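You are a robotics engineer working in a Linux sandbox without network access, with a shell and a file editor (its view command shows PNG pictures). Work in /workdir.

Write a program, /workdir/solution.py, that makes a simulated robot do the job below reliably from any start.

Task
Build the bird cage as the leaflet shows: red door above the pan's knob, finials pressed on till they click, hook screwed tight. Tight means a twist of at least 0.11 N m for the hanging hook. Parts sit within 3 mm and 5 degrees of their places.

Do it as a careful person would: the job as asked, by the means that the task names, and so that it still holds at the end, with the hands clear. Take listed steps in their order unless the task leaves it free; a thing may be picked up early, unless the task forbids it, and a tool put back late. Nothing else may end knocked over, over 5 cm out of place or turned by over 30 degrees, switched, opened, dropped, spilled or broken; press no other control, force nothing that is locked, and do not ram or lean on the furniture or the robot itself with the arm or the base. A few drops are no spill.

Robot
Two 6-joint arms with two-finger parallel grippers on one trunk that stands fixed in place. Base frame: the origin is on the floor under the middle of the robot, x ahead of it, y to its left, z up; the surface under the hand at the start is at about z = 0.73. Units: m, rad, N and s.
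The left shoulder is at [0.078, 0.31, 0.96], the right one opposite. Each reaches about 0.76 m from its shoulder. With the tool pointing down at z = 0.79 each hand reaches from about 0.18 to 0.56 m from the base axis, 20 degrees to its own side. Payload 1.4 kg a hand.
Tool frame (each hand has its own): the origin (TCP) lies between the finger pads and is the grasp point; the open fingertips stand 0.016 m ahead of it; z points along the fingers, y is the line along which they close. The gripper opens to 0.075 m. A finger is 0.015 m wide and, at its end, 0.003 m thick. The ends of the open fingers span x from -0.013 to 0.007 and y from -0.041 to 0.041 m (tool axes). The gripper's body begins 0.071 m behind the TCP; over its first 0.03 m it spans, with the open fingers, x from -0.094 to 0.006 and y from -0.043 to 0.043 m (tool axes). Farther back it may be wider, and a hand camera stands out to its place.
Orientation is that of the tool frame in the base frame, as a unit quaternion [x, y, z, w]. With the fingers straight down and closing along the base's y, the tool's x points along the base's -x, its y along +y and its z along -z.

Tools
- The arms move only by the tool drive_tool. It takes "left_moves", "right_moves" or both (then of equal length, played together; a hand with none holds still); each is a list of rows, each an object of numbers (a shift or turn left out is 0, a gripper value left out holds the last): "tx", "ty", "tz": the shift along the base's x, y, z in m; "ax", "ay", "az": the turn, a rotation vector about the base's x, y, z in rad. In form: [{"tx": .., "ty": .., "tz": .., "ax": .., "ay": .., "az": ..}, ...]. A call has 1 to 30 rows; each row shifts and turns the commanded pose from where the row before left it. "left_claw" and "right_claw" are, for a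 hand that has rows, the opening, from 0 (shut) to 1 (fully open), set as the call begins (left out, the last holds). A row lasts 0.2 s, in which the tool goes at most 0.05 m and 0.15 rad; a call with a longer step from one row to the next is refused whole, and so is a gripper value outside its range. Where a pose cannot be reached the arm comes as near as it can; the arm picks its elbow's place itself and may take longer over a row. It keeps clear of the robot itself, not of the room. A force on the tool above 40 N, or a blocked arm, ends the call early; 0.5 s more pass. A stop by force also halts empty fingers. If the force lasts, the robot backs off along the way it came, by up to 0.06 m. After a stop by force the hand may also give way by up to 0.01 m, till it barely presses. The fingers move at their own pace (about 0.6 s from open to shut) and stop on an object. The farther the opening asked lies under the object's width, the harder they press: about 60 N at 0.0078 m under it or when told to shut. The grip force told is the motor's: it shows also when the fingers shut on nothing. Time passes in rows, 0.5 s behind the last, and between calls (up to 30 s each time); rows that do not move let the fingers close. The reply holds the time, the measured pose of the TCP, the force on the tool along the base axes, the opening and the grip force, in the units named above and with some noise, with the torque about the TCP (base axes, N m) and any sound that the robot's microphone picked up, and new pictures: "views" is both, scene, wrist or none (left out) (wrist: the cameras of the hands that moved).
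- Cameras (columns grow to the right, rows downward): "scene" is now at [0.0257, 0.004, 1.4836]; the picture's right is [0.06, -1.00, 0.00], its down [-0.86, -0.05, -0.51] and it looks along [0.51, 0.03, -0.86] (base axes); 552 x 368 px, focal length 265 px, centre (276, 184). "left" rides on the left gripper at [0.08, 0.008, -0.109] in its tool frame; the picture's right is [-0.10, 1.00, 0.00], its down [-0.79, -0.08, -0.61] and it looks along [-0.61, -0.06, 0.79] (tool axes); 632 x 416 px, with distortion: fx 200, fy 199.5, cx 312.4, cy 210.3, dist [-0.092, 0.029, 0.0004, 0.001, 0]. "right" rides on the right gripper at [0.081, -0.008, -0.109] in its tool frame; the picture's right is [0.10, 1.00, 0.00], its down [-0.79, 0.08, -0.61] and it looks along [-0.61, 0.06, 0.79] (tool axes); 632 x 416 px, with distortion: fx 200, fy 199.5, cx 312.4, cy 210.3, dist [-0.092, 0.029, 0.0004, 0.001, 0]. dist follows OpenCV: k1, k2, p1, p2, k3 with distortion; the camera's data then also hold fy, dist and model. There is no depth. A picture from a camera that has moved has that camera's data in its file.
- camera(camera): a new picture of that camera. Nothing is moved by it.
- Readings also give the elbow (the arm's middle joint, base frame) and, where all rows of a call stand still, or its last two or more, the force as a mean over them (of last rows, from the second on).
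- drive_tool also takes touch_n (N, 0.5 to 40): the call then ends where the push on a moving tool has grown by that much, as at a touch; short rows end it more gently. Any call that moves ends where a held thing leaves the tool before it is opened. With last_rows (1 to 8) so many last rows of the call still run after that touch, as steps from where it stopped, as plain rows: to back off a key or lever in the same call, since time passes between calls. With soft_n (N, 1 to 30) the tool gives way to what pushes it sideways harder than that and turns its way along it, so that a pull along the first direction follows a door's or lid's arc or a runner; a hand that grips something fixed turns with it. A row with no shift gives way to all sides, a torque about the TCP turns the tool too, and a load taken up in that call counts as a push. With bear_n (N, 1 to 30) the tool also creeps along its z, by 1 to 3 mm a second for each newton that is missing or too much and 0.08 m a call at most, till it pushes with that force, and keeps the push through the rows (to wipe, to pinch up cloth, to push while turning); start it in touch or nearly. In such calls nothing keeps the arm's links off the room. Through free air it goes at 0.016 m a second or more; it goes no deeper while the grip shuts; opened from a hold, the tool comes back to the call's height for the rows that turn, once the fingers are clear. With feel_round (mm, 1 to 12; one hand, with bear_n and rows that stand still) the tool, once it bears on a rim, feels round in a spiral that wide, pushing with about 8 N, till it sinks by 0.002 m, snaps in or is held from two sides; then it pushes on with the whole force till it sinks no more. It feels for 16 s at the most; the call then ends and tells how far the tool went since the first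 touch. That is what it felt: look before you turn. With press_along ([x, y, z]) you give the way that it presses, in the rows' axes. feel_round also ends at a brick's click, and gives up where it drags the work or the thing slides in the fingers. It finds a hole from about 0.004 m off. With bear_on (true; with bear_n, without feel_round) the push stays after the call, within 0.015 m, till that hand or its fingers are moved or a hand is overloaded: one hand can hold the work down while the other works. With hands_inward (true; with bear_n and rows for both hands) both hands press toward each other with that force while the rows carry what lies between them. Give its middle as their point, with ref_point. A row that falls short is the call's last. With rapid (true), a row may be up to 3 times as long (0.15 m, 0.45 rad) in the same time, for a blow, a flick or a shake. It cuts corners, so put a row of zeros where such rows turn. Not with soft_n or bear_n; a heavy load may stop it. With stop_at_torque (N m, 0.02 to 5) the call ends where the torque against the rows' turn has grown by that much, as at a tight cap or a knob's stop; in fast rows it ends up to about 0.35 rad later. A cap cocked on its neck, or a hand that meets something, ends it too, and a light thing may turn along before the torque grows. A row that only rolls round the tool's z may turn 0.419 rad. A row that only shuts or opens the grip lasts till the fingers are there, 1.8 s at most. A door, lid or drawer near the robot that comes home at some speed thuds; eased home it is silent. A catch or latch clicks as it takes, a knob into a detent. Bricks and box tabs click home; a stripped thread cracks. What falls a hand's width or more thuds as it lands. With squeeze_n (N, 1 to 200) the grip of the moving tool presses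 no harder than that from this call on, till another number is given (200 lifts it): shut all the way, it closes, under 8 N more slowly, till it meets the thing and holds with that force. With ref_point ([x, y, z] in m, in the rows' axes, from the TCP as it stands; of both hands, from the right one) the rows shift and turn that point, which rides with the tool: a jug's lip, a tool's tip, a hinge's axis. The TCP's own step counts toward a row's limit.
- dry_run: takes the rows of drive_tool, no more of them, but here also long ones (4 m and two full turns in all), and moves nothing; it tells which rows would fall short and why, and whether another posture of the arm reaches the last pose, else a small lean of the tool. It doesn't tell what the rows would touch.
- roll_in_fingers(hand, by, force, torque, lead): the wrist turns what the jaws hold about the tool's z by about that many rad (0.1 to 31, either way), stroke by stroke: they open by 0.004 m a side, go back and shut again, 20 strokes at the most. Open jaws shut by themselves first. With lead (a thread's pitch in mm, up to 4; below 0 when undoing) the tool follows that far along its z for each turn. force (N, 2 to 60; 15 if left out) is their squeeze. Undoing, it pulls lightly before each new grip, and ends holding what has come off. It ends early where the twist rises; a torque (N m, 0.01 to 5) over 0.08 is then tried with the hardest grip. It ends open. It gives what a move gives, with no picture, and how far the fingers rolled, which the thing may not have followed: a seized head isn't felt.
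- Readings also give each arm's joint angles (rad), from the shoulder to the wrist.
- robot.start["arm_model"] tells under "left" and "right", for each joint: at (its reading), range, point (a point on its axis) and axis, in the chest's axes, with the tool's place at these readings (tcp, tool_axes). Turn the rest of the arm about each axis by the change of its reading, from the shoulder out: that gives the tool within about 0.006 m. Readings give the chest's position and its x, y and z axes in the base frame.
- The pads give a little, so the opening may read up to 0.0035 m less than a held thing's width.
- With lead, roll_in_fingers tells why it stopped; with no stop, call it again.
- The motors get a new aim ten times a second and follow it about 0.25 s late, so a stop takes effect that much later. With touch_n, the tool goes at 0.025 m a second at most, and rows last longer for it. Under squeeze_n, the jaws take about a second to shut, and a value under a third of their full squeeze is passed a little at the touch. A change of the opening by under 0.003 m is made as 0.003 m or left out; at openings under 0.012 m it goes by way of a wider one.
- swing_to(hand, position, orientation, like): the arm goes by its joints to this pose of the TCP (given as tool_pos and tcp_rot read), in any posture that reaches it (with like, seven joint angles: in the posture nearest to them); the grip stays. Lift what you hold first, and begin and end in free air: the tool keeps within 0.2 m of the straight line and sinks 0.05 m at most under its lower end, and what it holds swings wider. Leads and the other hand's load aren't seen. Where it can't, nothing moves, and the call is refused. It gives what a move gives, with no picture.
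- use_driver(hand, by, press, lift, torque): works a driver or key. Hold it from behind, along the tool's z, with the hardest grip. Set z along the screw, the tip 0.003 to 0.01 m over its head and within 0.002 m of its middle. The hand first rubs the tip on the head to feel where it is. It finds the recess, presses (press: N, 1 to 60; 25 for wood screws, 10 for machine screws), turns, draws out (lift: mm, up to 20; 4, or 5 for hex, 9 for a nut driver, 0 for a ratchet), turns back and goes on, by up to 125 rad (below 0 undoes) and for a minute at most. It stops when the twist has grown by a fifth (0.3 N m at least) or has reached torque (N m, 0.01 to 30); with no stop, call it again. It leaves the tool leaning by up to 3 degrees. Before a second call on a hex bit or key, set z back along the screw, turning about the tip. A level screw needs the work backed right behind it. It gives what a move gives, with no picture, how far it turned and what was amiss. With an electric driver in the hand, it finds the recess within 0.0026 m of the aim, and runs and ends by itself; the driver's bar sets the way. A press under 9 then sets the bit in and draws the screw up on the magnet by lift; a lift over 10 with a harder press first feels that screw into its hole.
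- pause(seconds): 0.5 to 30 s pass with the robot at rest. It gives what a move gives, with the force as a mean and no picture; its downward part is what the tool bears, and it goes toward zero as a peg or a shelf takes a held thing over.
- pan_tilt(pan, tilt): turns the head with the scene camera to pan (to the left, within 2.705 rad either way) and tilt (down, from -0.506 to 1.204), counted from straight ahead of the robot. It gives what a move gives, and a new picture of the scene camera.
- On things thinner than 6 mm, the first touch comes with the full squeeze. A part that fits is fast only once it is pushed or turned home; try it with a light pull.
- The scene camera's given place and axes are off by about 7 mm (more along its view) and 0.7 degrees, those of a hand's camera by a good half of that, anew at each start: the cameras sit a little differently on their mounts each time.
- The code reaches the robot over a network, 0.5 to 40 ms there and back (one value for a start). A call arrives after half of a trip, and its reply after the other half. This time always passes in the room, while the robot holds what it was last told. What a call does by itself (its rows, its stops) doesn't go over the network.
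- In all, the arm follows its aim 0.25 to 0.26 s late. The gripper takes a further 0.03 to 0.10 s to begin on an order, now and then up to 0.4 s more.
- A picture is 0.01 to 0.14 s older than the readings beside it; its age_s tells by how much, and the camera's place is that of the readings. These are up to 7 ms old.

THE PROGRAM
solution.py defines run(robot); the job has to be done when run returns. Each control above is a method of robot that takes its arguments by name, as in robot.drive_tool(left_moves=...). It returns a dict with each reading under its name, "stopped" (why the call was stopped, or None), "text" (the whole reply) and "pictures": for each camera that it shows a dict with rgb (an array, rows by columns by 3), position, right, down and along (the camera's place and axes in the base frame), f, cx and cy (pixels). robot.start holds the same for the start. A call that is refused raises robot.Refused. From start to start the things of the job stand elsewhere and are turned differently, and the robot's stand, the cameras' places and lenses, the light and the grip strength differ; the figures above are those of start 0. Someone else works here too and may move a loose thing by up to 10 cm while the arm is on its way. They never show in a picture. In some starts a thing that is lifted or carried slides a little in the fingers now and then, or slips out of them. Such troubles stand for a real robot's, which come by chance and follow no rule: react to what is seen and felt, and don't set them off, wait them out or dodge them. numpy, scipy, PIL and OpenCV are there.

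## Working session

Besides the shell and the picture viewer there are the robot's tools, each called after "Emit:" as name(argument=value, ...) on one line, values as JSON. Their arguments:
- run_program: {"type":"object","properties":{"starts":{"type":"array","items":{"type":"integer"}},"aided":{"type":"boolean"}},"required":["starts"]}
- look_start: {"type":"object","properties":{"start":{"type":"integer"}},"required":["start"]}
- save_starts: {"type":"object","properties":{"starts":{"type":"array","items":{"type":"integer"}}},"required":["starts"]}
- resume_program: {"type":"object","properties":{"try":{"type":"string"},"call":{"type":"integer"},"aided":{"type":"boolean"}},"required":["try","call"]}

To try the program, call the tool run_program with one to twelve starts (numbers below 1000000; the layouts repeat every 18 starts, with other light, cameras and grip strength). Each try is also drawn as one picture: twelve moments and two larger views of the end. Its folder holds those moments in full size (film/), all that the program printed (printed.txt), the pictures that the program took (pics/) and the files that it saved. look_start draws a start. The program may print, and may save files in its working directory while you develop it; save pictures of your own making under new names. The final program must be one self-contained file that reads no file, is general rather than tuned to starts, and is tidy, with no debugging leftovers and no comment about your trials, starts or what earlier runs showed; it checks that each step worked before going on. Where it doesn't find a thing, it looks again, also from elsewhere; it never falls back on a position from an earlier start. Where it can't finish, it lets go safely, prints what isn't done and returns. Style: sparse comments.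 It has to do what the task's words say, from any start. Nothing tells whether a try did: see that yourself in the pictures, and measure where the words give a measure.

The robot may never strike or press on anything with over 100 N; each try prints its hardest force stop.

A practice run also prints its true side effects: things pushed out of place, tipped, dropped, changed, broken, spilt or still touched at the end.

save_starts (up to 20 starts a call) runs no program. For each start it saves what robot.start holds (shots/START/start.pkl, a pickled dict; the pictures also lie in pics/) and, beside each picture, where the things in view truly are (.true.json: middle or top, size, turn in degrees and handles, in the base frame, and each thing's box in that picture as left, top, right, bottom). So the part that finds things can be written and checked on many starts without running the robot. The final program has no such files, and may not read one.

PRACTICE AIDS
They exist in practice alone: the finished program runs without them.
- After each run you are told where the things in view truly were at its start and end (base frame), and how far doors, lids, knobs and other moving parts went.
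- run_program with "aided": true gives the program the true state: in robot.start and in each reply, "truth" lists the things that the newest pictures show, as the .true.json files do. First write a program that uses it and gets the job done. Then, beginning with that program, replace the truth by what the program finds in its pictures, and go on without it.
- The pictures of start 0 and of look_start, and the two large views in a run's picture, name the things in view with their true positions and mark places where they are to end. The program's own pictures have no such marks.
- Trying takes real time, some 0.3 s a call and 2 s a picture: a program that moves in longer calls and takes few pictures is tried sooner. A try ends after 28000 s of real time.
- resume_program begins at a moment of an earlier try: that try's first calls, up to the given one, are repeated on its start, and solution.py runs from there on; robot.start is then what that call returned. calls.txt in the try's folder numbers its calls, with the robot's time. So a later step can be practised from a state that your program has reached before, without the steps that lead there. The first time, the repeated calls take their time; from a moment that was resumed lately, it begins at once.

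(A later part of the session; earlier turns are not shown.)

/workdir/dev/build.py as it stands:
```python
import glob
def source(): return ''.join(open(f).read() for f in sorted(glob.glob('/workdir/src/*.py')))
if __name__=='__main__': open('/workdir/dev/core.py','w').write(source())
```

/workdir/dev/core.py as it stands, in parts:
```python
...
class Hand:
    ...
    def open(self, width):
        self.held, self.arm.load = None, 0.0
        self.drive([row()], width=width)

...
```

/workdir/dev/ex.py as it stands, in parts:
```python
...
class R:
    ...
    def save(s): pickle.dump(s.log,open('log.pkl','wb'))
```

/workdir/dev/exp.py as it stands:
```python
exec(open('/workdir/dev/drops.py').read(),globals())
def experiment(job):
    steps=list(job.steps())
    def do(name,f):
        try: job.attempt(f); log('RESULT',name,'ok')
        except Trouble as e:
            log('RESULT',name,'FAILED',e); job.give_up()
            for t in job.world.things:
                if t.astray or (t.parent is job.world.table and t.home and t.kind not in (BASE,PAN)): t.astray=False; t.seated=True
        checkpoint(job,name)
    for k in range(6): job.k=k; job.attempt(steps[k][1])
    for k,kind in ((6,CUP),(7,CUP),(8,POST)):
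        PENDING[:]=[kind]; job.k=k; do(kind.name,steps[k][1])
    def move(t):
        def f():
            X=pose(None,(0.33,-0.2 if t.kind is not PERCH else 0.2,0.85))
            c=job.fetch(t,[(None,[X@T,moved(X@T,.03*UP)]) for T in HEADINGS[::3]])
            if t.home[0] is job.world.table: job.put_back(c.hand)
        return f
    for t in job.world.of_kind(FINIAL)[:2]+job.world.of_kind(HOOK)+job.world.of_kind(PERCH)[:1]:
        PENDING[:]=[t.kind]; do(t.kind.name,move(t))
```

Emit:
run_program(starts=[108,109,110,111,112,113,114,115,116,117,118,119])

```text
start 108: the program ran to its end; ended at 1201 s after 751 calls; force stops 0; side effects: none; picture: runs/033_start108/film.png
truly, at the start (base frame, m): cage base middle [0.592, 0.08, 0.753], turned -90.0 degrees; sliding pan middle [0.409, 0.091, 0.739], turned 1.0 degrees; floor grate middle [0.368, -0.203, 0.739], turned 93.0 degrees; feed cup middle [0.374, -0.381, 0.745], turned 128.0 degrees; feed cup middle [0.521, -0.424, 0.745], turned 93.0 degrees; grooved post middle [0.401, 0.41, 0.832], turned -84.0 degrees; grooved post middle [0.406, 0.358, 0.832], turned -84.0 degrees; grooved post middle [0.411, 0.307, 0.832], turned -84.0 degrees; grooved post middle [0.417, 0.255, 0.832], turned -84.0 degrees; door panel middle [0.584, 0.517, 0.807], turned 16.0 degrees; plain long panel middle [0.599, 0.467, 0.807], turned 16.0 degrees; short panel middle [0.612, 0.423, 0.807], turned 16.0 degrees; short panel middle [0.626, 0.373, 0.807], turned 16.0 degrees; perch middle [0.564, 0.288, 0.751], turned -81.0 degrees; perch middle [0.57, 0.248, 0.751], turned -81.0 degrees; cage roof middle [0.554, -0.162, 0.759], turned -84.0 degrees
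truly, at the end (base frame, m): cage base middle [0.411, 0.047, 0.753], turned -81.0 degrees; sliding pan middle [0.387, 0.042, 0.747], turned -81.0 degrees; floor grate middle [0.411, 0.046, 0.776], turned -81.0 degrees; grooved post middle [0.329, 0.126, 0.84], turned 98.0 degrees; grooved post middle [0.355, -0.052, 0.84], turned -172.0 degrees; grooved post middle [0.494, -0.032, 0.84], turned -171.0 degrees; door panel middle [0.342, 0.037, 0.845], turned -82.0 degrees; plain long panel middle [0.481, 0.057, 0.845], turned -82.0 degrees; short panel middle [0.424, -0.036, 0.845], turned 8.0 degrees; short panel middle [0.4, 0.13, 0.845], turned -172.0 degrees; perch middle [0.439, 0.051, 0.867], turned -172.0 degrees; cage roof middle [0.412, 0.046, 0.945], turned -82.0 degrees; finial middle [0.494, -0.032, 0.94], turned -67.0 degrees; finial middle [0.468, 0.146, 0.94], turned -52.0 degrees; finial middle [0.355, -0.053, 0.94], turned -67.0 degrees; finial middle [0.329, 0.126, 0.94], turned 54.0 degrees
The bird cage is built.

start 109: the program ran to its end; ended at 1251 s after 779 calls; force stops 0; side effects: none; picture: runs/033_start109/film.png
truly, at the start (base frame, m): cage base middle [0.492, 0.08, 0.753], turned -90.0 degrees; sliding pan middle [0.31, 0.075, 0.739], turned 4.0 degrees; floor grate middle [0.284, -0.114, 0.739], turned -95.0 degrees; feed cup middle [0.34, -0.237, 0.745], turned 9.0 degrees; feed cup middle [0.261, -0.246, 0.745], turned -140.0 degrees; grooved post middle [0.273, 0.413, 0.832], turned -85.0 degrees; grooved post middle [0.277, 0.361, 0.832], turned -85.0 degrees; grooved post middle [0.282, 0.309, 0.832], turned -85.0 degrees; grooved post middle [0.287, 0.257, 0.832], turned -85.0 degrees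; door panel middle [0.449, 0.514, 0.807], turned 29.0 degrees; plain long panel middle [0.474, 0.468, 0.807], turned 29.0 degrees; short panel middle [0.496, 0.428, 0.807], turned 29.0 degrees; short panel middle [0.521, 0.382, 0.807], turned 29.0 degrees; perch middle [0.428, 0.266, 0.751], turned -80.0 degrees; perch middle [0.435, 0.226, 0.751], turned -80.0 degrees; cage roof middle [0.494, -0.159, 0.759], turned -86.0 degrees
truly, at the end (base frame, m): cage base middle [0.369, 0.051, 0.753], turned -75.0 degrees; sliding pan middle [0.346, 0.043, 0.747], turned -75.0 degrees; floor grate middle [0.369, 0.05, 0.776], turned -75.0 degrees; grooved post middle [0.278, 0.119, 0.84], turned 105.0 degrees; grooved post middle [0.326, -0.055, 0.84], turned 106.0 degrees; grooved post middle [0.461, -0.018, 0.841], turned -165.0 degrees; door panel middle [0.301, 0.033, 0.845], turned -75.0 degrees; plain long panel middle [0.437, 0.069, 0.845], turned -75.0 degrees; short panel middle [0.391, -0.03, 0.845], turned 15.0 degrees; perch middle [0.396, 0.059, 0.867], turned -165.0 degrees; cage roof middle [0.369, 0.051, 0.946], turned -75.0 degrees; finial middle [0.278, 0.119, 0.94], turned 44.0 degrees; finial middle [0.326, -0.055, 0.94], turned 61.0 degrees; finial middle [0.413, 0.156, 0.94], turned 16.0 degrees; finial middle [0.461, -0.018, 0.94], turned -33.0 degrees; hanging hook middle [0.37, 0.051, 0.994], turned 31.0 degrees
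The bird cage is built.

start 110: the program ran to its end; ended at 1354 s after 899 calls; force stops 0; side effects: none; picture: runs/033_start110/film.png
truly, at the start (base frame, m): cage base middle [0.596, 0.061, 0.753], turned 178.0 degrees; sliding pan middle [0.371, 0.069, 0.739], turned -1.0 degrees; floor grate middle [0.374, -0.135, 0.739], turned -97.0 degrees; feed cup middle [0.306, -0.292, 0.745], turned 28.0 degrees; feed cup middle [0.507, -0.474, 0.745], turned -28.0 degrees; grooved post middle [0.367, 0.469, 0.832], turned -102.0 degrees; grooved post middle [0.357, 0.418, 0.832], turned -102.0 degrees; grooved post middle [0.346, 0.368, 0.832], turned -102.0 degrees; grooved post middle [0.335, 0.317, 0.832], turned -102.0 degrees; door panel middle [0.553, 0.481, 0.807], turned -15.0 degrees; plain long panel middle [0.539, 0.431, 0.807], turned -15.0 degrees; short panel middle [0.527, 0.387, 0.807], turned -15.0 degrees; short panel middle [0.514, 0.336, 0.807], turned -15.0 degrees; perch middle [0.552, 0.234, 0.751], turned -103.0 degrees; perch middle [0.543, 0.195, 0.751], turned -103.0 degrees; cage roof middle [0.549, -0.209, 0.759], turned -92.0 degrees
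truly, at the end (base frame, m): cage base middle [0.387, 0.005, 0.753], turned -81.0 degrees; sliding pan middle [0.363, 0.0, 0.747], turned -81.0 degrees; floor grate middle [0.386, 0.005, 0.776], turned -81.0 degrees; feed cup middle [0.38, 0.044, 0.79], turned 80.0 degrees; feed cup middle [0.391, -0.036, 0.79], turned 99.0 degrees; grooved post middle [0.304, 0.084, 0.84], turned 99.0 degrees; grooved post middle [0.331, -0.094, 0.84], turned 99.0 degrees; grooved post middle [0.442, 0.105, 0.84], turned 99.0 degrees; grooved post middle [0.469, -0.073, 0.84], turned -171.0 degrees; door panel middle [0.317, -0.005, 0.845], turned -82.0 degrees; plain long panel middle [0.455, 0.016, 0.845], turned -81.0 degrees; short panel middle [0.399, -0.078, 0.845], turned 8.0 degrees; short panel middle [0.374, 0.089, 0.845], turned -172.0 degrees; perch middle [0.358, 0.002, 0.867], turned -172.0 degrees; perch middle [0.414, 0.009, 0.867], turned -172.0 degrees; cage roof middle [0.386, 0.005, 0.945], turned -82.0 degrees
The bird cage is built.

start 111: the program ran to its end; ended at 1234 s after 780 calls; force stops 0; side effects: none; picture: runs/033_start111/film.png
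truly, at the start (base frame, m): cage base middle [0.492, 0.08, 0.753], turned -90.0 degrees; sliding pan middle [0.311, 0.083, 0.739], turned 1.0 degrees; floor grate middle [0.272, -0.113, 0.739], turned 87.0 degrees; feed cup middle [0.332, -0.255, 0.745], turned -8.0 degrees; feed cup middle [0.305, -0.41, 0.745], turned 2.0 degrees; grooved post middle [0.319, 0.533, 0.832], turned -101.0 degrees; grooved post middle [0.309, 0.482, 0.832], turned -101.0 degrees; grooved post middle [0.3, 0.431, 0.832], turned -101.0 degrees; grooved post middle [0.29, 0.38, 0.832], turned -101.0 degrees; door panel middle [0.48, 0.533, 0.807], turned 13.0 degrees; plain long panel middle [0.492, 0.483, 0.807], turned 13.0 degrees; short panel middle [0.502, 0.438, 0.807], turned 13.0 degrees; short panel middle [0.514, 0.387, 0.807], turned 13.0 degrees; perch middle [0.58, 0.284, 0.751], turned -112.0 degrees; perch middle [0.565, 0.247, 0.751], turned -112.0 degrees; cage roof middle [0.487, -0.171, 0.759], turned -88.0 degrees
truly, at the end (base frame, m): cage base middle [0.374, 0.042, 0.753], turned -53.0 degrees; sliding pan middle [0.356, 0.026, 0.747], turned -53.0 degrees; floor grate middle [0.374, 0.042, 0.776], turned 127.0 degrees; grooved post middle [0.264, 0.072, 0.841], turned 127.0 degrees; grooved post middle [0.372, -0.072, 0.84], turned 127.0 degrees; grooved post middle [0.375, 0.156, 0.84], turned 127.0 degrees; grooved post middle [0.484, 0.013, 0.841], turned 127.0 degrees; door panel middle [0.318, 0.0, 0.845], turned -53.0 degrees; short panel middle [0.425, -0.025, 0.845], turned 37.0 degrees; short panel middle [0.323, 0.11, 0.845], turned -143.0 degrees; cage roof middle [0.374, 0.042, 0.946], turned -53.0 degrees; finial middle [0.484, 0.012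, 0.94], turned 67.0 degrees; finial middle [0.375, 0.156, 0.94], turned -68.0 degrees; finial middle [0.372, -0.072, 0.94], turned -59.0 degrees; finial middle [0.263, 0.072, 0.94], turned -55.0 degrees; hanging hook middle [0.374, 0.042, 0.994], turned 12.0 degrees
The bird cage is built.

start 112: the program ran to its end; ended at 1290 s after 840 calls; force stops 0; side effects: none; picture: runs/033_start112/film.png
truly, at the start (base frame, m): cage base middle [0.544, 0.032, 0.753], turned -90.0 degrees; sliding pan middle [0.356, 0.019, 0.739], turned -1.0 degrees; floor grate middle [0.343, -0.203, 0.739], turned 78.0 degrees; feed cup middle [0.492, -0.453, 0.745], turned 63.0 degrees; feed cup middle [0.326, -0.435, 0.745], turned -89.0 degrees; grooved post middle [0.32, 0.407, 0.832], turned -98.0 degrees; grooved post middle [0.313, 0.356, 0.832], turned -98.0 degrees; grooved post middle [0.306, 0.304, 0.832], turned -98.0 degrees; grooved post middle [0.3, 0.253, 0.832], turned -98.0 degrees; door panel middle [0.574, 0.471, 0.807], turned -1.0 degrees; plain long panel middle [0.573, 0.419, 0.807], turned -1.0 degrees; short panel middle [0.572, 0.373, 0.807], turned -1.0 degrees; short panel middle [0.571, 0.321, 0.807], turned -1.0 degrees; perch middle [0.588, 0.231, 0.751], turned -113.0 degrees; perch middle [0.572, 0.194, 0.751], turned -113.0 degrees; cage roof middle [0.546, -0.223, 0.759], turned -81.0 degrees
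truly, at the end (base frame, m): cage base middle [0.394, 0.031, 0.753], turned -75.0 degrees; sliding pan middle [0.371, 0.023, 0.747], turned -75.0 degrees; floor grate middle [0.394, 0.031, 0.776], turned -75.0 degrees; feed cup middle [0.405, -0.007, 0.79], turned 165.0 degrees; feed cup middle [0.383, 0.069, 0.79], turned 30.0 degrees; grooved post middle [0.303, 0.1, 0.84], turned 105.0 degrees; grooved post middle [0.35, -0.074, 0.84], turned 105.0 degrees; grooved post middle [0.485, -0.038, 0.84], turned -164.0 degrees; door panel middle [0.326, 0.013, 0.845], turned -75.0 degrees; plain long panel middle [0.462, 0.049, 0.845], turned -75.0 degrees; short panel middle [0.416, -0.051, 0.845], turned 15.0 degrees; short panel middle [0.373, 0.112, 0.845], turned -165.0 degrees; perch middle [0.423, 0.035, 0.867], turned -165.0 degrees; cage roof middle [0.394, 0.031, 0.945], turned -76.0 degrees; finial middle [0.485, -0.038, 0.94], turned 14.0 degrees; finial middle [0.439, 0.136, 0.94], turned -75.0 degrees
The bird cage is built.

start 113: the program ran to its end; ended at 1172 s after 721 calls; force stops 0; side effects: none; picture: runs/033_start113/film.png
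truly, at the start (base frame, m): cage base middle [0.492, 0.08, 0.753], turned -90.0 degrees; sliding pan middle [0.307, 0.058, 0.739], turned 1.0 degrees; floor grate middle [0.326, -0.203, 0.739], turned -92.0 degrees; feed cup middle [0.426, -0.415, 0.745], turned 30.0 degrees; feed cup middle [0.266, -0.328, 0.745], turned 176.0 degrees; grooved post middle [0.311, 0.489, 0.832], turned -104.0 degrees; grooved post middle [0.298, 0.438, 0.832], turned -104.0 degrees; grooved post middle [0.286, 0.388, 0.832], turned -104.0 degrees; grooved post middle [0.273, 0.338, 0.832], turned -108.0 degrees; door panel middle [0.527, 0.496, 0.807], turned -5.0 degrees; plain long panel middle [0.522, 0.444, 0.807], turned -5.0 degrees; short panel middle [0.518, 0.399, 0.807], turned -5.0 degrees; short panel middle [0.513, 0.347, 0.807], turned -5.0 degrees; perch middle [0.55, 0.267, 0.751], turned -103.0 degrees; perch middle [0.541, 0.228, 0.751], turned -103.0 degrees; cage roof middle [0.513, -0.174, 0.759], turned -93.0 degrees
truly, at the end (base frame, m): cage base middle [0.392, 0.048, 0.753], turned -82.0 degrees; sliding pan middle [0.368, 0.044, 0.747], turned -82.0 degrees; floor grate middle [0.392, 0.049, 0.776], turned -83.0 degrees; grooved post middle [0.311, 0.129, 0.84], turned 98.0 degrees; grooved post middle [0.334, -0.05, 0.84], turned 98.0 degrees; grooved post middle [0.473, -0.032, 0.84], turned 98.0 degrees; door panel middle [0.322, 0.04, 0.845], turned -83.0 degrees; plain long panel middle [0.461, 0.057, 0.845], turned -83.0 degrees; short panel middle [0.402, -0.035, 0.845], turned 7.0 degrees; perch middle [0.42, 0.051, 0.867], turned -173.0 degrees; cage roof middle [0.392, 0.048, 0.945], turned -83.0 degrees; finial middle [0.473, -0.032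, 0.94], turned -53.0 degrees; finial middle [0.449, 0.147, 0.94], turned -8.0 degrees; finial middle [0.334, -0.05, 0.94], turned -51.0 degrees; finial middle [0.311, 0.129, 0.94], turned -35.0 degrees; hanging hook middle [0.392, 0.049, 0.994], turned 39.0 degrees
The bird cage is built.

start 114: the program ran to its end; ended at 1130 s after 730 calls; force stops 0; side effects: none; picture: runs/033_start114/film.png
truly, at the start (base frame, m): cage base middle [0.542, 0.03, 0.753], turned -90.0 degrees; sliding pan middle [0.355, 0.01, 0.739], turned 1.0 degrees; floor grate middle [0.338, -0.211, 0.739], turned -86.0 degrees; feed cup middle [0.322, -0.476, 0.745], turned -14.0 degrees; feed cup middle [0.526, -0.459, 0.745], turned 169.0 degrees; grooved post middle [0.37, 0.333, 0.832], turned -93.0 degrees; grooved post middle [0.367, 0.281, 0.832], turned -93.0 degrees; grooved post middle [0.365, 0.229, 0.832], turned -93.0 degrees; grooved post middle [0.362, 0.177, 0.832], turned -93.0 degrees; door panel middle [0.531, 0.455, 0.807], turned 15.0 degrees; plain long panel middle [0.544, 0.405, 0.807], turned 15.0 degrees; short panel middle [0.555, 0.36, 0.807], turned 15.0 degrees; short panel middle [0.568, 0.31, 0.807], turned 15.0 degrees; perch middle [0.577, 0.209, 0.751], turned -91.0 degrees; perch middle [0.577, 0.169, 0.751], turned -91.0 degrees; cage roof middle [0.514, -0.219, 0.759], turned -93.0 degrees
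truly, at the end (base frame, m): cage base middle [0.389, 0.014, 0.753], turned -76.0 degrees; sliding pan middle [0.366, 0.007, 0.747], turned -76.0 degrees; floor grate middle [0.389, 0.013, 0.776], turned -76.0 degrees; grooved post middle [0.3, 0.085, 0.841], turned -166.0 degrees; grooved post middle [0.342, -0.09, 0.84], turned -166.0 degrees; grooved post middle [0.478, -0.056, 0.841], turned -166.0 degrees; door panel middle [0.321, -0.002, 0.845], turned -77.0 degrees; short panel middle [0.409, -0.068, 0.845], turned 14.0 degrees; short panel middle [0.37, 0.096, 0.845], turned -166.0 degrees; cage roof middle [0.389, 0.014, 0.946], turned -77.0 degrees; finial middle [0.3, 0.085, 0.94], turned 45.0 degrees; finial middle [0.342, -0.09, 0.94], turned -61.0 degrees; finial middle [0.436, 0.118, 0.94], turned 13.0 degrees; finial middle [0.478, -0.056, 0.94], turned 44.0 degrees; hanging hook middle [0.389, 0.015, 0.994], turned 58.0 degrees
The bird cage is built.

start 115: the program ran to its end; ended at 1221 s after 775 calls; force stops 0; side effects: none; picture: runs/033_start115/film.png
truly, at the start (base frame, m): cage base middle [0.542, 0.08, 0.753], turned -90.0 degrees; sliding pan middle [0.368, 0.073, 0.739], turned 0.0 degrees; floor grate middle [0.371, -0.152, 0.739], turned -85.0 degrees; feed cup middle [0.302, -0.419, 0.745], turned -175.0 degrees; feed cup middle [0.38, -0.277, 0.745], turned -4.0 degrees; grooved post middle [0.359, 0.376, 0.832], turned -97.0 degrees; grooved post middle [0.352, 0.324, 0.832], turned -97.0 degrees; grooved post middle [0.346, 0.273, 0.832], turned -97.0 degrees; grooved post middle [0.339, 0.221, 0.832], turned -97.0 degrees; door panel middle [0.579, 0.488, 0.807], turned 2.0 degrees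; plain long panel middle [0.58, 0.436, 0.807], turned 2.0 degrees; short panel middle [0.582, 0.39, 0.807], turned 2.0 degrees; short panel middle [0.583, 0.338, 0.807], turned 2.0 degrees; perch middle [0.605, 0.262, 0.751], turned -86.0 degrees; perch middle [0.608, 0.222, 0.751], turned -86.0 degrees; cage roof middle [0.564, -0.152, 0.759], turned -90.0 degrees
truly, at the end (base frame, m): cage base middle [0.384, 0.051, 0.753], turned -84.0 degrees; sliding pan middle [0.36, 0.046, 0.747], turned -84.0 degrees; floor grate middle [0.385, 0.052, 0.776], turned -84.0 degrees; grooved post middle [0.305, 0.133, 0.84], turned 96.0 degrees; grooved post middle [0.324, -0.046, 0.84], turned 97.0 degrees; grooved post middle [0.463, -0.031, 0.84], turned -174.0 degrees; door panel middle [0.314, 0.044, 0.845], turned -84.0 degrees; plain long panel middle [0.454, 0.059, 0.845], turned -84.0 degrees; short panel middle [0.394, -0.032, 0.845], turned 6.0 degrees; short panel middle [0.376, 0.135, 0.845], turned -174.0 degrees; cage roof middle [0.384, 0.052, 0.945], turned -84.0 degrees; finial middle [0.463, -0.031, 0.94], turned 36.0 degrees; finial middle [0.444, 0.148, 0.94], turned 6.0 degrees; finial middle [0.324, -0.046, 0.94], turned 7.0 degrees; finial middle [0.305, 0.133, 0.94], turned 65.0 degrees; hanging hook middle [0.384, 0.052, 0.994], turned 38.0 degrees
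The bird cage is built.

start 116: the program ran to its end; ended at 1253 s after 799 calls; force stops 0; side effects: none; picture: runs/033_start116/film.png
truly, at the start (base frame, m): cage base middle [0.492, -0.07, 0.753], turned -90.0 degrees; sliding pan middle [0.3, -0.079, 0.739], turned -175.0 degrees; floor grate middle [0.292, -0.258, 0.739], turned 173.0 degrees; feed cup middle [0.301, -0.368, 0.745], turned -104.0 degrees; feed cup middle [0.305, -0.554, 0.745], turned 103.0 degrees; grooved post middle [0.262, 0.268, 0.832], turned -87.0 degrees; grooved post middle [0.264, 0.216, 0.832], turned -89.0 degrees; grooved post middle [0.265, 0.164, 0.832], turned -89.0 degrees; grooved post middle [0.267, 0.112, 0.832], turned -89.0 degrees; door panel middle [0.491, 0.391, 0.807], turned 12.0 degrees; plain long panel middle [0.503, 0.34, 0.807], turned 12.0 degrees; short panel middle [0.513, 0.295, 0.807], turned 12.0 degrees; short panel middle [0.524, 0.244, 0.807], turned 12.0 degrees; perch middle [0.461, 0.108, 0.751], turned -94.0 degrees; perch middle [0.458, 0.068, 0.751], turned -94.0 degrees; cage roof middle [0.482, -0.309, 0.759], turned -94.0 degrees
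truly, at the end (base frame, m): cage base middle [0.374, -0.077, 0.753], turned -97.0 degrees; sliding pan middle [0.35, -0.074, 0.747], turned -97.0 degrees; floor grate middle [0.373, -0.078, 0.776], turned -97.0 degrees; feed cup middle [0.377, -0.038, 0.79], turned -50.0 degrees; grooved post middle [0.315, 0.021, 0.84], turned -97.0 degrees; grooved post middle [0.294, -0.158, 0.84], turned -97.0 degrees; grooved post middle [0.455, 0.004, 0.84], turned 173.0 degrees; grooved post middle [0.433, -0.175, 0.841], turned 173.0 degrees; door panel middle [0.305, -0.068, 0.845], turned -97.0 degrees; plain long panel middle [0.444, -0.086, 0.845], turned -97.0 degrees; short panel middle [0.363, -0.16, 0.845], turned -7.0 degrees; short panel middle [0.385, 0.007, 0.845], turned 173.0 degrees; perch middle [0.346, -0.071, 0.867], turned 173.0 degrees; perch middle [0.401, -0.078, 0.867], turned 173.0 degrees; cage roof middle [0.374, -0.077, 0.946], turned -98.0 degrees; finial middle [0.433, -0.175, 0.94], turned -69.0 degrees
The bird cage is built.

start 117: the program ran to its end; ended at 1206 s after 767 calls; force stops 0; side effects: none; picture: runs/033_start117/film.png
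truly, at the start (base frame, m): cage base middle [0.498, -0.026, 0.753], turned -90.0 degrees; sliding pan middle [0.312, -0.026, 0.739], turned 92.0 degrees; floor grate middle [0.294, -0.236, 0.739], turned -103.0 degrees; feed cup middle [0.3, -0.377, 0.745], turned 133.0 degrees; feed cup middle [0.231, -0.41, 0.745], turned 111.0 degrees; grooved post middle [0.248, 0.358, 0.832], turned -92.0 degrees; grooved post middle [0.25, 0.305, 0.832], turned -89.0 degrees; grooved post middle [0.25, 0.253, 0.832], turned -89.0 degrees; grooved post middle [0.251, 0.201, 0.832], turned -89.0 degrees; door panel middle [0.456, 0.421, 0.807], turned 5.0 degrees; plain long panel middle [0.461, 0.369, 0.807], turned 5.0 degrees; short panel middle [0.464, 0.324, 0.807], turned 5.0 degrees; short panel middle [0.469, 0.272, 0.807], turned 5.0 degrees; perch middle [0.41, 0.168, 0.751], turned -100.0 degrees; perch middle [0.403, 0.129, 0.751], turned -100.0 degrees; cage roof middle [0.48, -0.265, 0.759], turned -90.0 degrees
truly, at the end (base frame, m): cage base middle [0.379, -0.026, 0.753], turned -92.0 degrees; sliding pan middle [0.354, -0.027, 0.747], turned -92.0 degrees; floor grate middle [0.378, -0.027, 0.776], turned -92.0 degrees; feed cup middle [0.378, 0.013, 0.79], turned -169.0 degrees; feed cup middle [0.377, -0.066, 0.79], turned 51.0 degrees; grooved post middle [0.312, 0.066, 0.84], turned 88.0 degrees; grooved post middle [0.306, -0.114, 0.84], turned 88.0 degrees; grooved post middle [0.446, -0.118, 0.84], turned 178.0 degrees; door panel middle [0.309, -0.024, 0.845], turned -92.0 degrees; short panel middle [0.376, -0.11, 0.845], turned -2.0 degrees; short panel middle [0.382, 0.058, 0.845], turned 178.0 degrees; cage roof middle [0.379, -0.026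, 0.945], turned -92.0 degrees; finial middle [0.312, 0.066, 0.94], turned 26.0 degrees; finial middle [0.306, -0.114, 0.94], turned 30.0 degrees; finial middle [0.452, 0.062, 0.94], turned 13.0 degrees; finial middle [0.446, -0.118, 0.94], turned -35.0 degrees
The bird cage is built.

start 118: the program ran to its end; ended at 1187 s after 749 calls; force stops 0; side effects: none; picture: runs/033_start118/film.png
truly, at the start (base frame, m): cage base middle [0.542, -0.02, 0.753], turned -90.0 degrees; sliding pan middle [0.363, -0.012, 0.739], turned 1.0 degrees; floor grate middle [0.357, -0.216, 0.739], turned 73.0 degrees; feed cup middle [0.377, -0.512, 0.745], turned 5.0 degrees; feed cup middle [0.536, -0.515, 0.745], turned 11.0 degrees; grooved post middle [0.297, 0.298, 0.832], turned -87.0 degrees; grooved post middle [0.299, 0.246, 0.832], turned -87.0 degrees; grooved post middle [0.302, 0.194, 0.832], turned -87.0 degrees; grooved post middle [0.305, 0.142, 0.832], turned -87.0 degrees; door panel middle [0.509, 0.388, 0.807], turned 11.0 degrees; plain long panel middle [0.519, 0.337, 0.807], turned 11.0 degrees; short panel middle [0.528, 0.292, 0.807], turned 11.0 degrees; short panel middle [0.538, 0.241, 0.807], turned 11.0 degrees; perch middle [0.596, 0.161, 0.751], turned -85.0 degrees; perch middle [0.599, 0.121, 0.751], turned -85.0 degrees; cage roof middle [0.557, -0.27, 0.759], turned -89.0 degrees
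truly, at the end (base frame, m): cage base middle [0.37, -0.071, 0.753], turned -99.0 degrees; sliding pan middle [0.345, -0.068, 0.747], turned -99.0 degrees; floor grate middle [0.37, -0.072, 0.776], turned 81.0 degrees; feed cup middle [0.363, -0.112, 0.79], turned 87.0 degrees; feed cup middle [0.376, -0.033, 0.79], turned 92.0 degrees; grooved post middle [0.316, 0.03, 0.84], turned -99.0 degrees; grooved post middle [0.286, -0.148, 0.841], turned -100.0 degrees; grooved post middle [0.454, 0.006, 0.84], turned 170.0 degrees; grooved post middle [0.424, -0.171, 0.84], turned 171.0 degrees; door panel middle [0.301, -0.059, 0.845], turned -100.0 degrees; plain long panel middle [0.439, -0.083, 0.845], turned -100.0 degrees; short panel middle [0.355, -0.154, 0.845], turned -10.0 degrees; short panel middle [0.384, 0.012, 0.845], turned 170.0 degrees; perch middle [0.341, -0.069, 0.867], turned 170.0 degrees; perch middle [0.397, -0.077, 0.867], turned 170.0 degrees; cage roof middle [0.37, -0.071, 0.946], turned -100.0 degrees
The bird cage is built.

start 119: the program ran to its end; ended at 1463 s after 798 calls; force stops 0; side effects: none; picture: runs/033_start119/film.png
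truly, at the start (base frame, m): cage base middle [0.492, 0.08, 0.753], turned -90.0 degrees; sliding pan middle [0.307, 0.069, 0.739], turned 2.0 degrees; floor grate middle [0.313, -0.192, 0.739], turned -74.0 degrees; feed cup middle [0.566, -0.367, 0.745], turned -144.0 degrees; feed cup middle [0.377, -0.427, 0.745], turned -31.0 degrees; grooved post middle [0.264, 0.386, 0.832], turned -70.0 degrees; grooved post middle [0.282, 0.337, 0.832], turned -70.0 degrees; grooved post middle [0.3, 0.289, 0.832], turned -70.0 degrees; grooved post middle [0.319, 0.24, 0.832], turned -70.0 degrees; door panel middle [0.554, 0.506, 0.807], turned 12.0 degrees; plain long panel middle [0.564, 0.455, 0.807], turned 12.0 degrees; short panel middle [0.574, 0.41, 0.807], turned 12.0 degrees; short panel middle [0.584, 0.359, 0.807], turned 12.0 degrees; perch middle [0.481, 0.266, 0.751], turned -80.0 degrees; perch middle [0.488, 0.227, 0.751], turned -80.0 degrees; cage roof middle [0.502, -0.171, 0.759], turned -96.0 degrees
truly, at the end (base frame, m): cage base middle [0.383, 0.048, 0.753], turned -75.0 degrees; sliding pan middle [0.359, 0.042, 0.747], turned -75.0 degrees; floor grate middle [0.384, 0.047, 0.776], turned -75.0 degrees; grooved post middle [0.293, 0.117, 0.84], turned 105.0 degrees; grooved post middle [0.338, -0.057, 0.841], turned 15.0 degrees; grooved post middle [0.428, 0.153, 0.841], turned -165.0 degrees; grooved post middle [0.474, -0.021, 0.841], turned -166.0 degrees; door panel middle [0.315, 0.031, 0.845], turned -75.0 degrees; plain long panel middle [0.451, 0.066, 0.845], turned -76.0 degrees; short panel middle [0.405, -0.033, 0.845], turned 15.0 degrees; short panel middle [0.362, 0.129, 0.845], turned -166.0 degrees; perch middle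 [0.357, 0.039, 0.867], turned -165.0 degrees; perch middle [0.41, 0.055, 0.867], turned -165.0 degrees; cage roof middle [0.383, 0.049, 0.946], turned -75.0 degrees; finial middle [0.291, -0.352, 0.753], turned -88.0 degrees; finial middle [0.429, 0.153, 0.94], turned 13.0 degrees
Stopped: the finial is nowhere to be seen. Not done: finial 3 of 4, finial 4 of 4, hook 1 of 1, taking the hands clear
```

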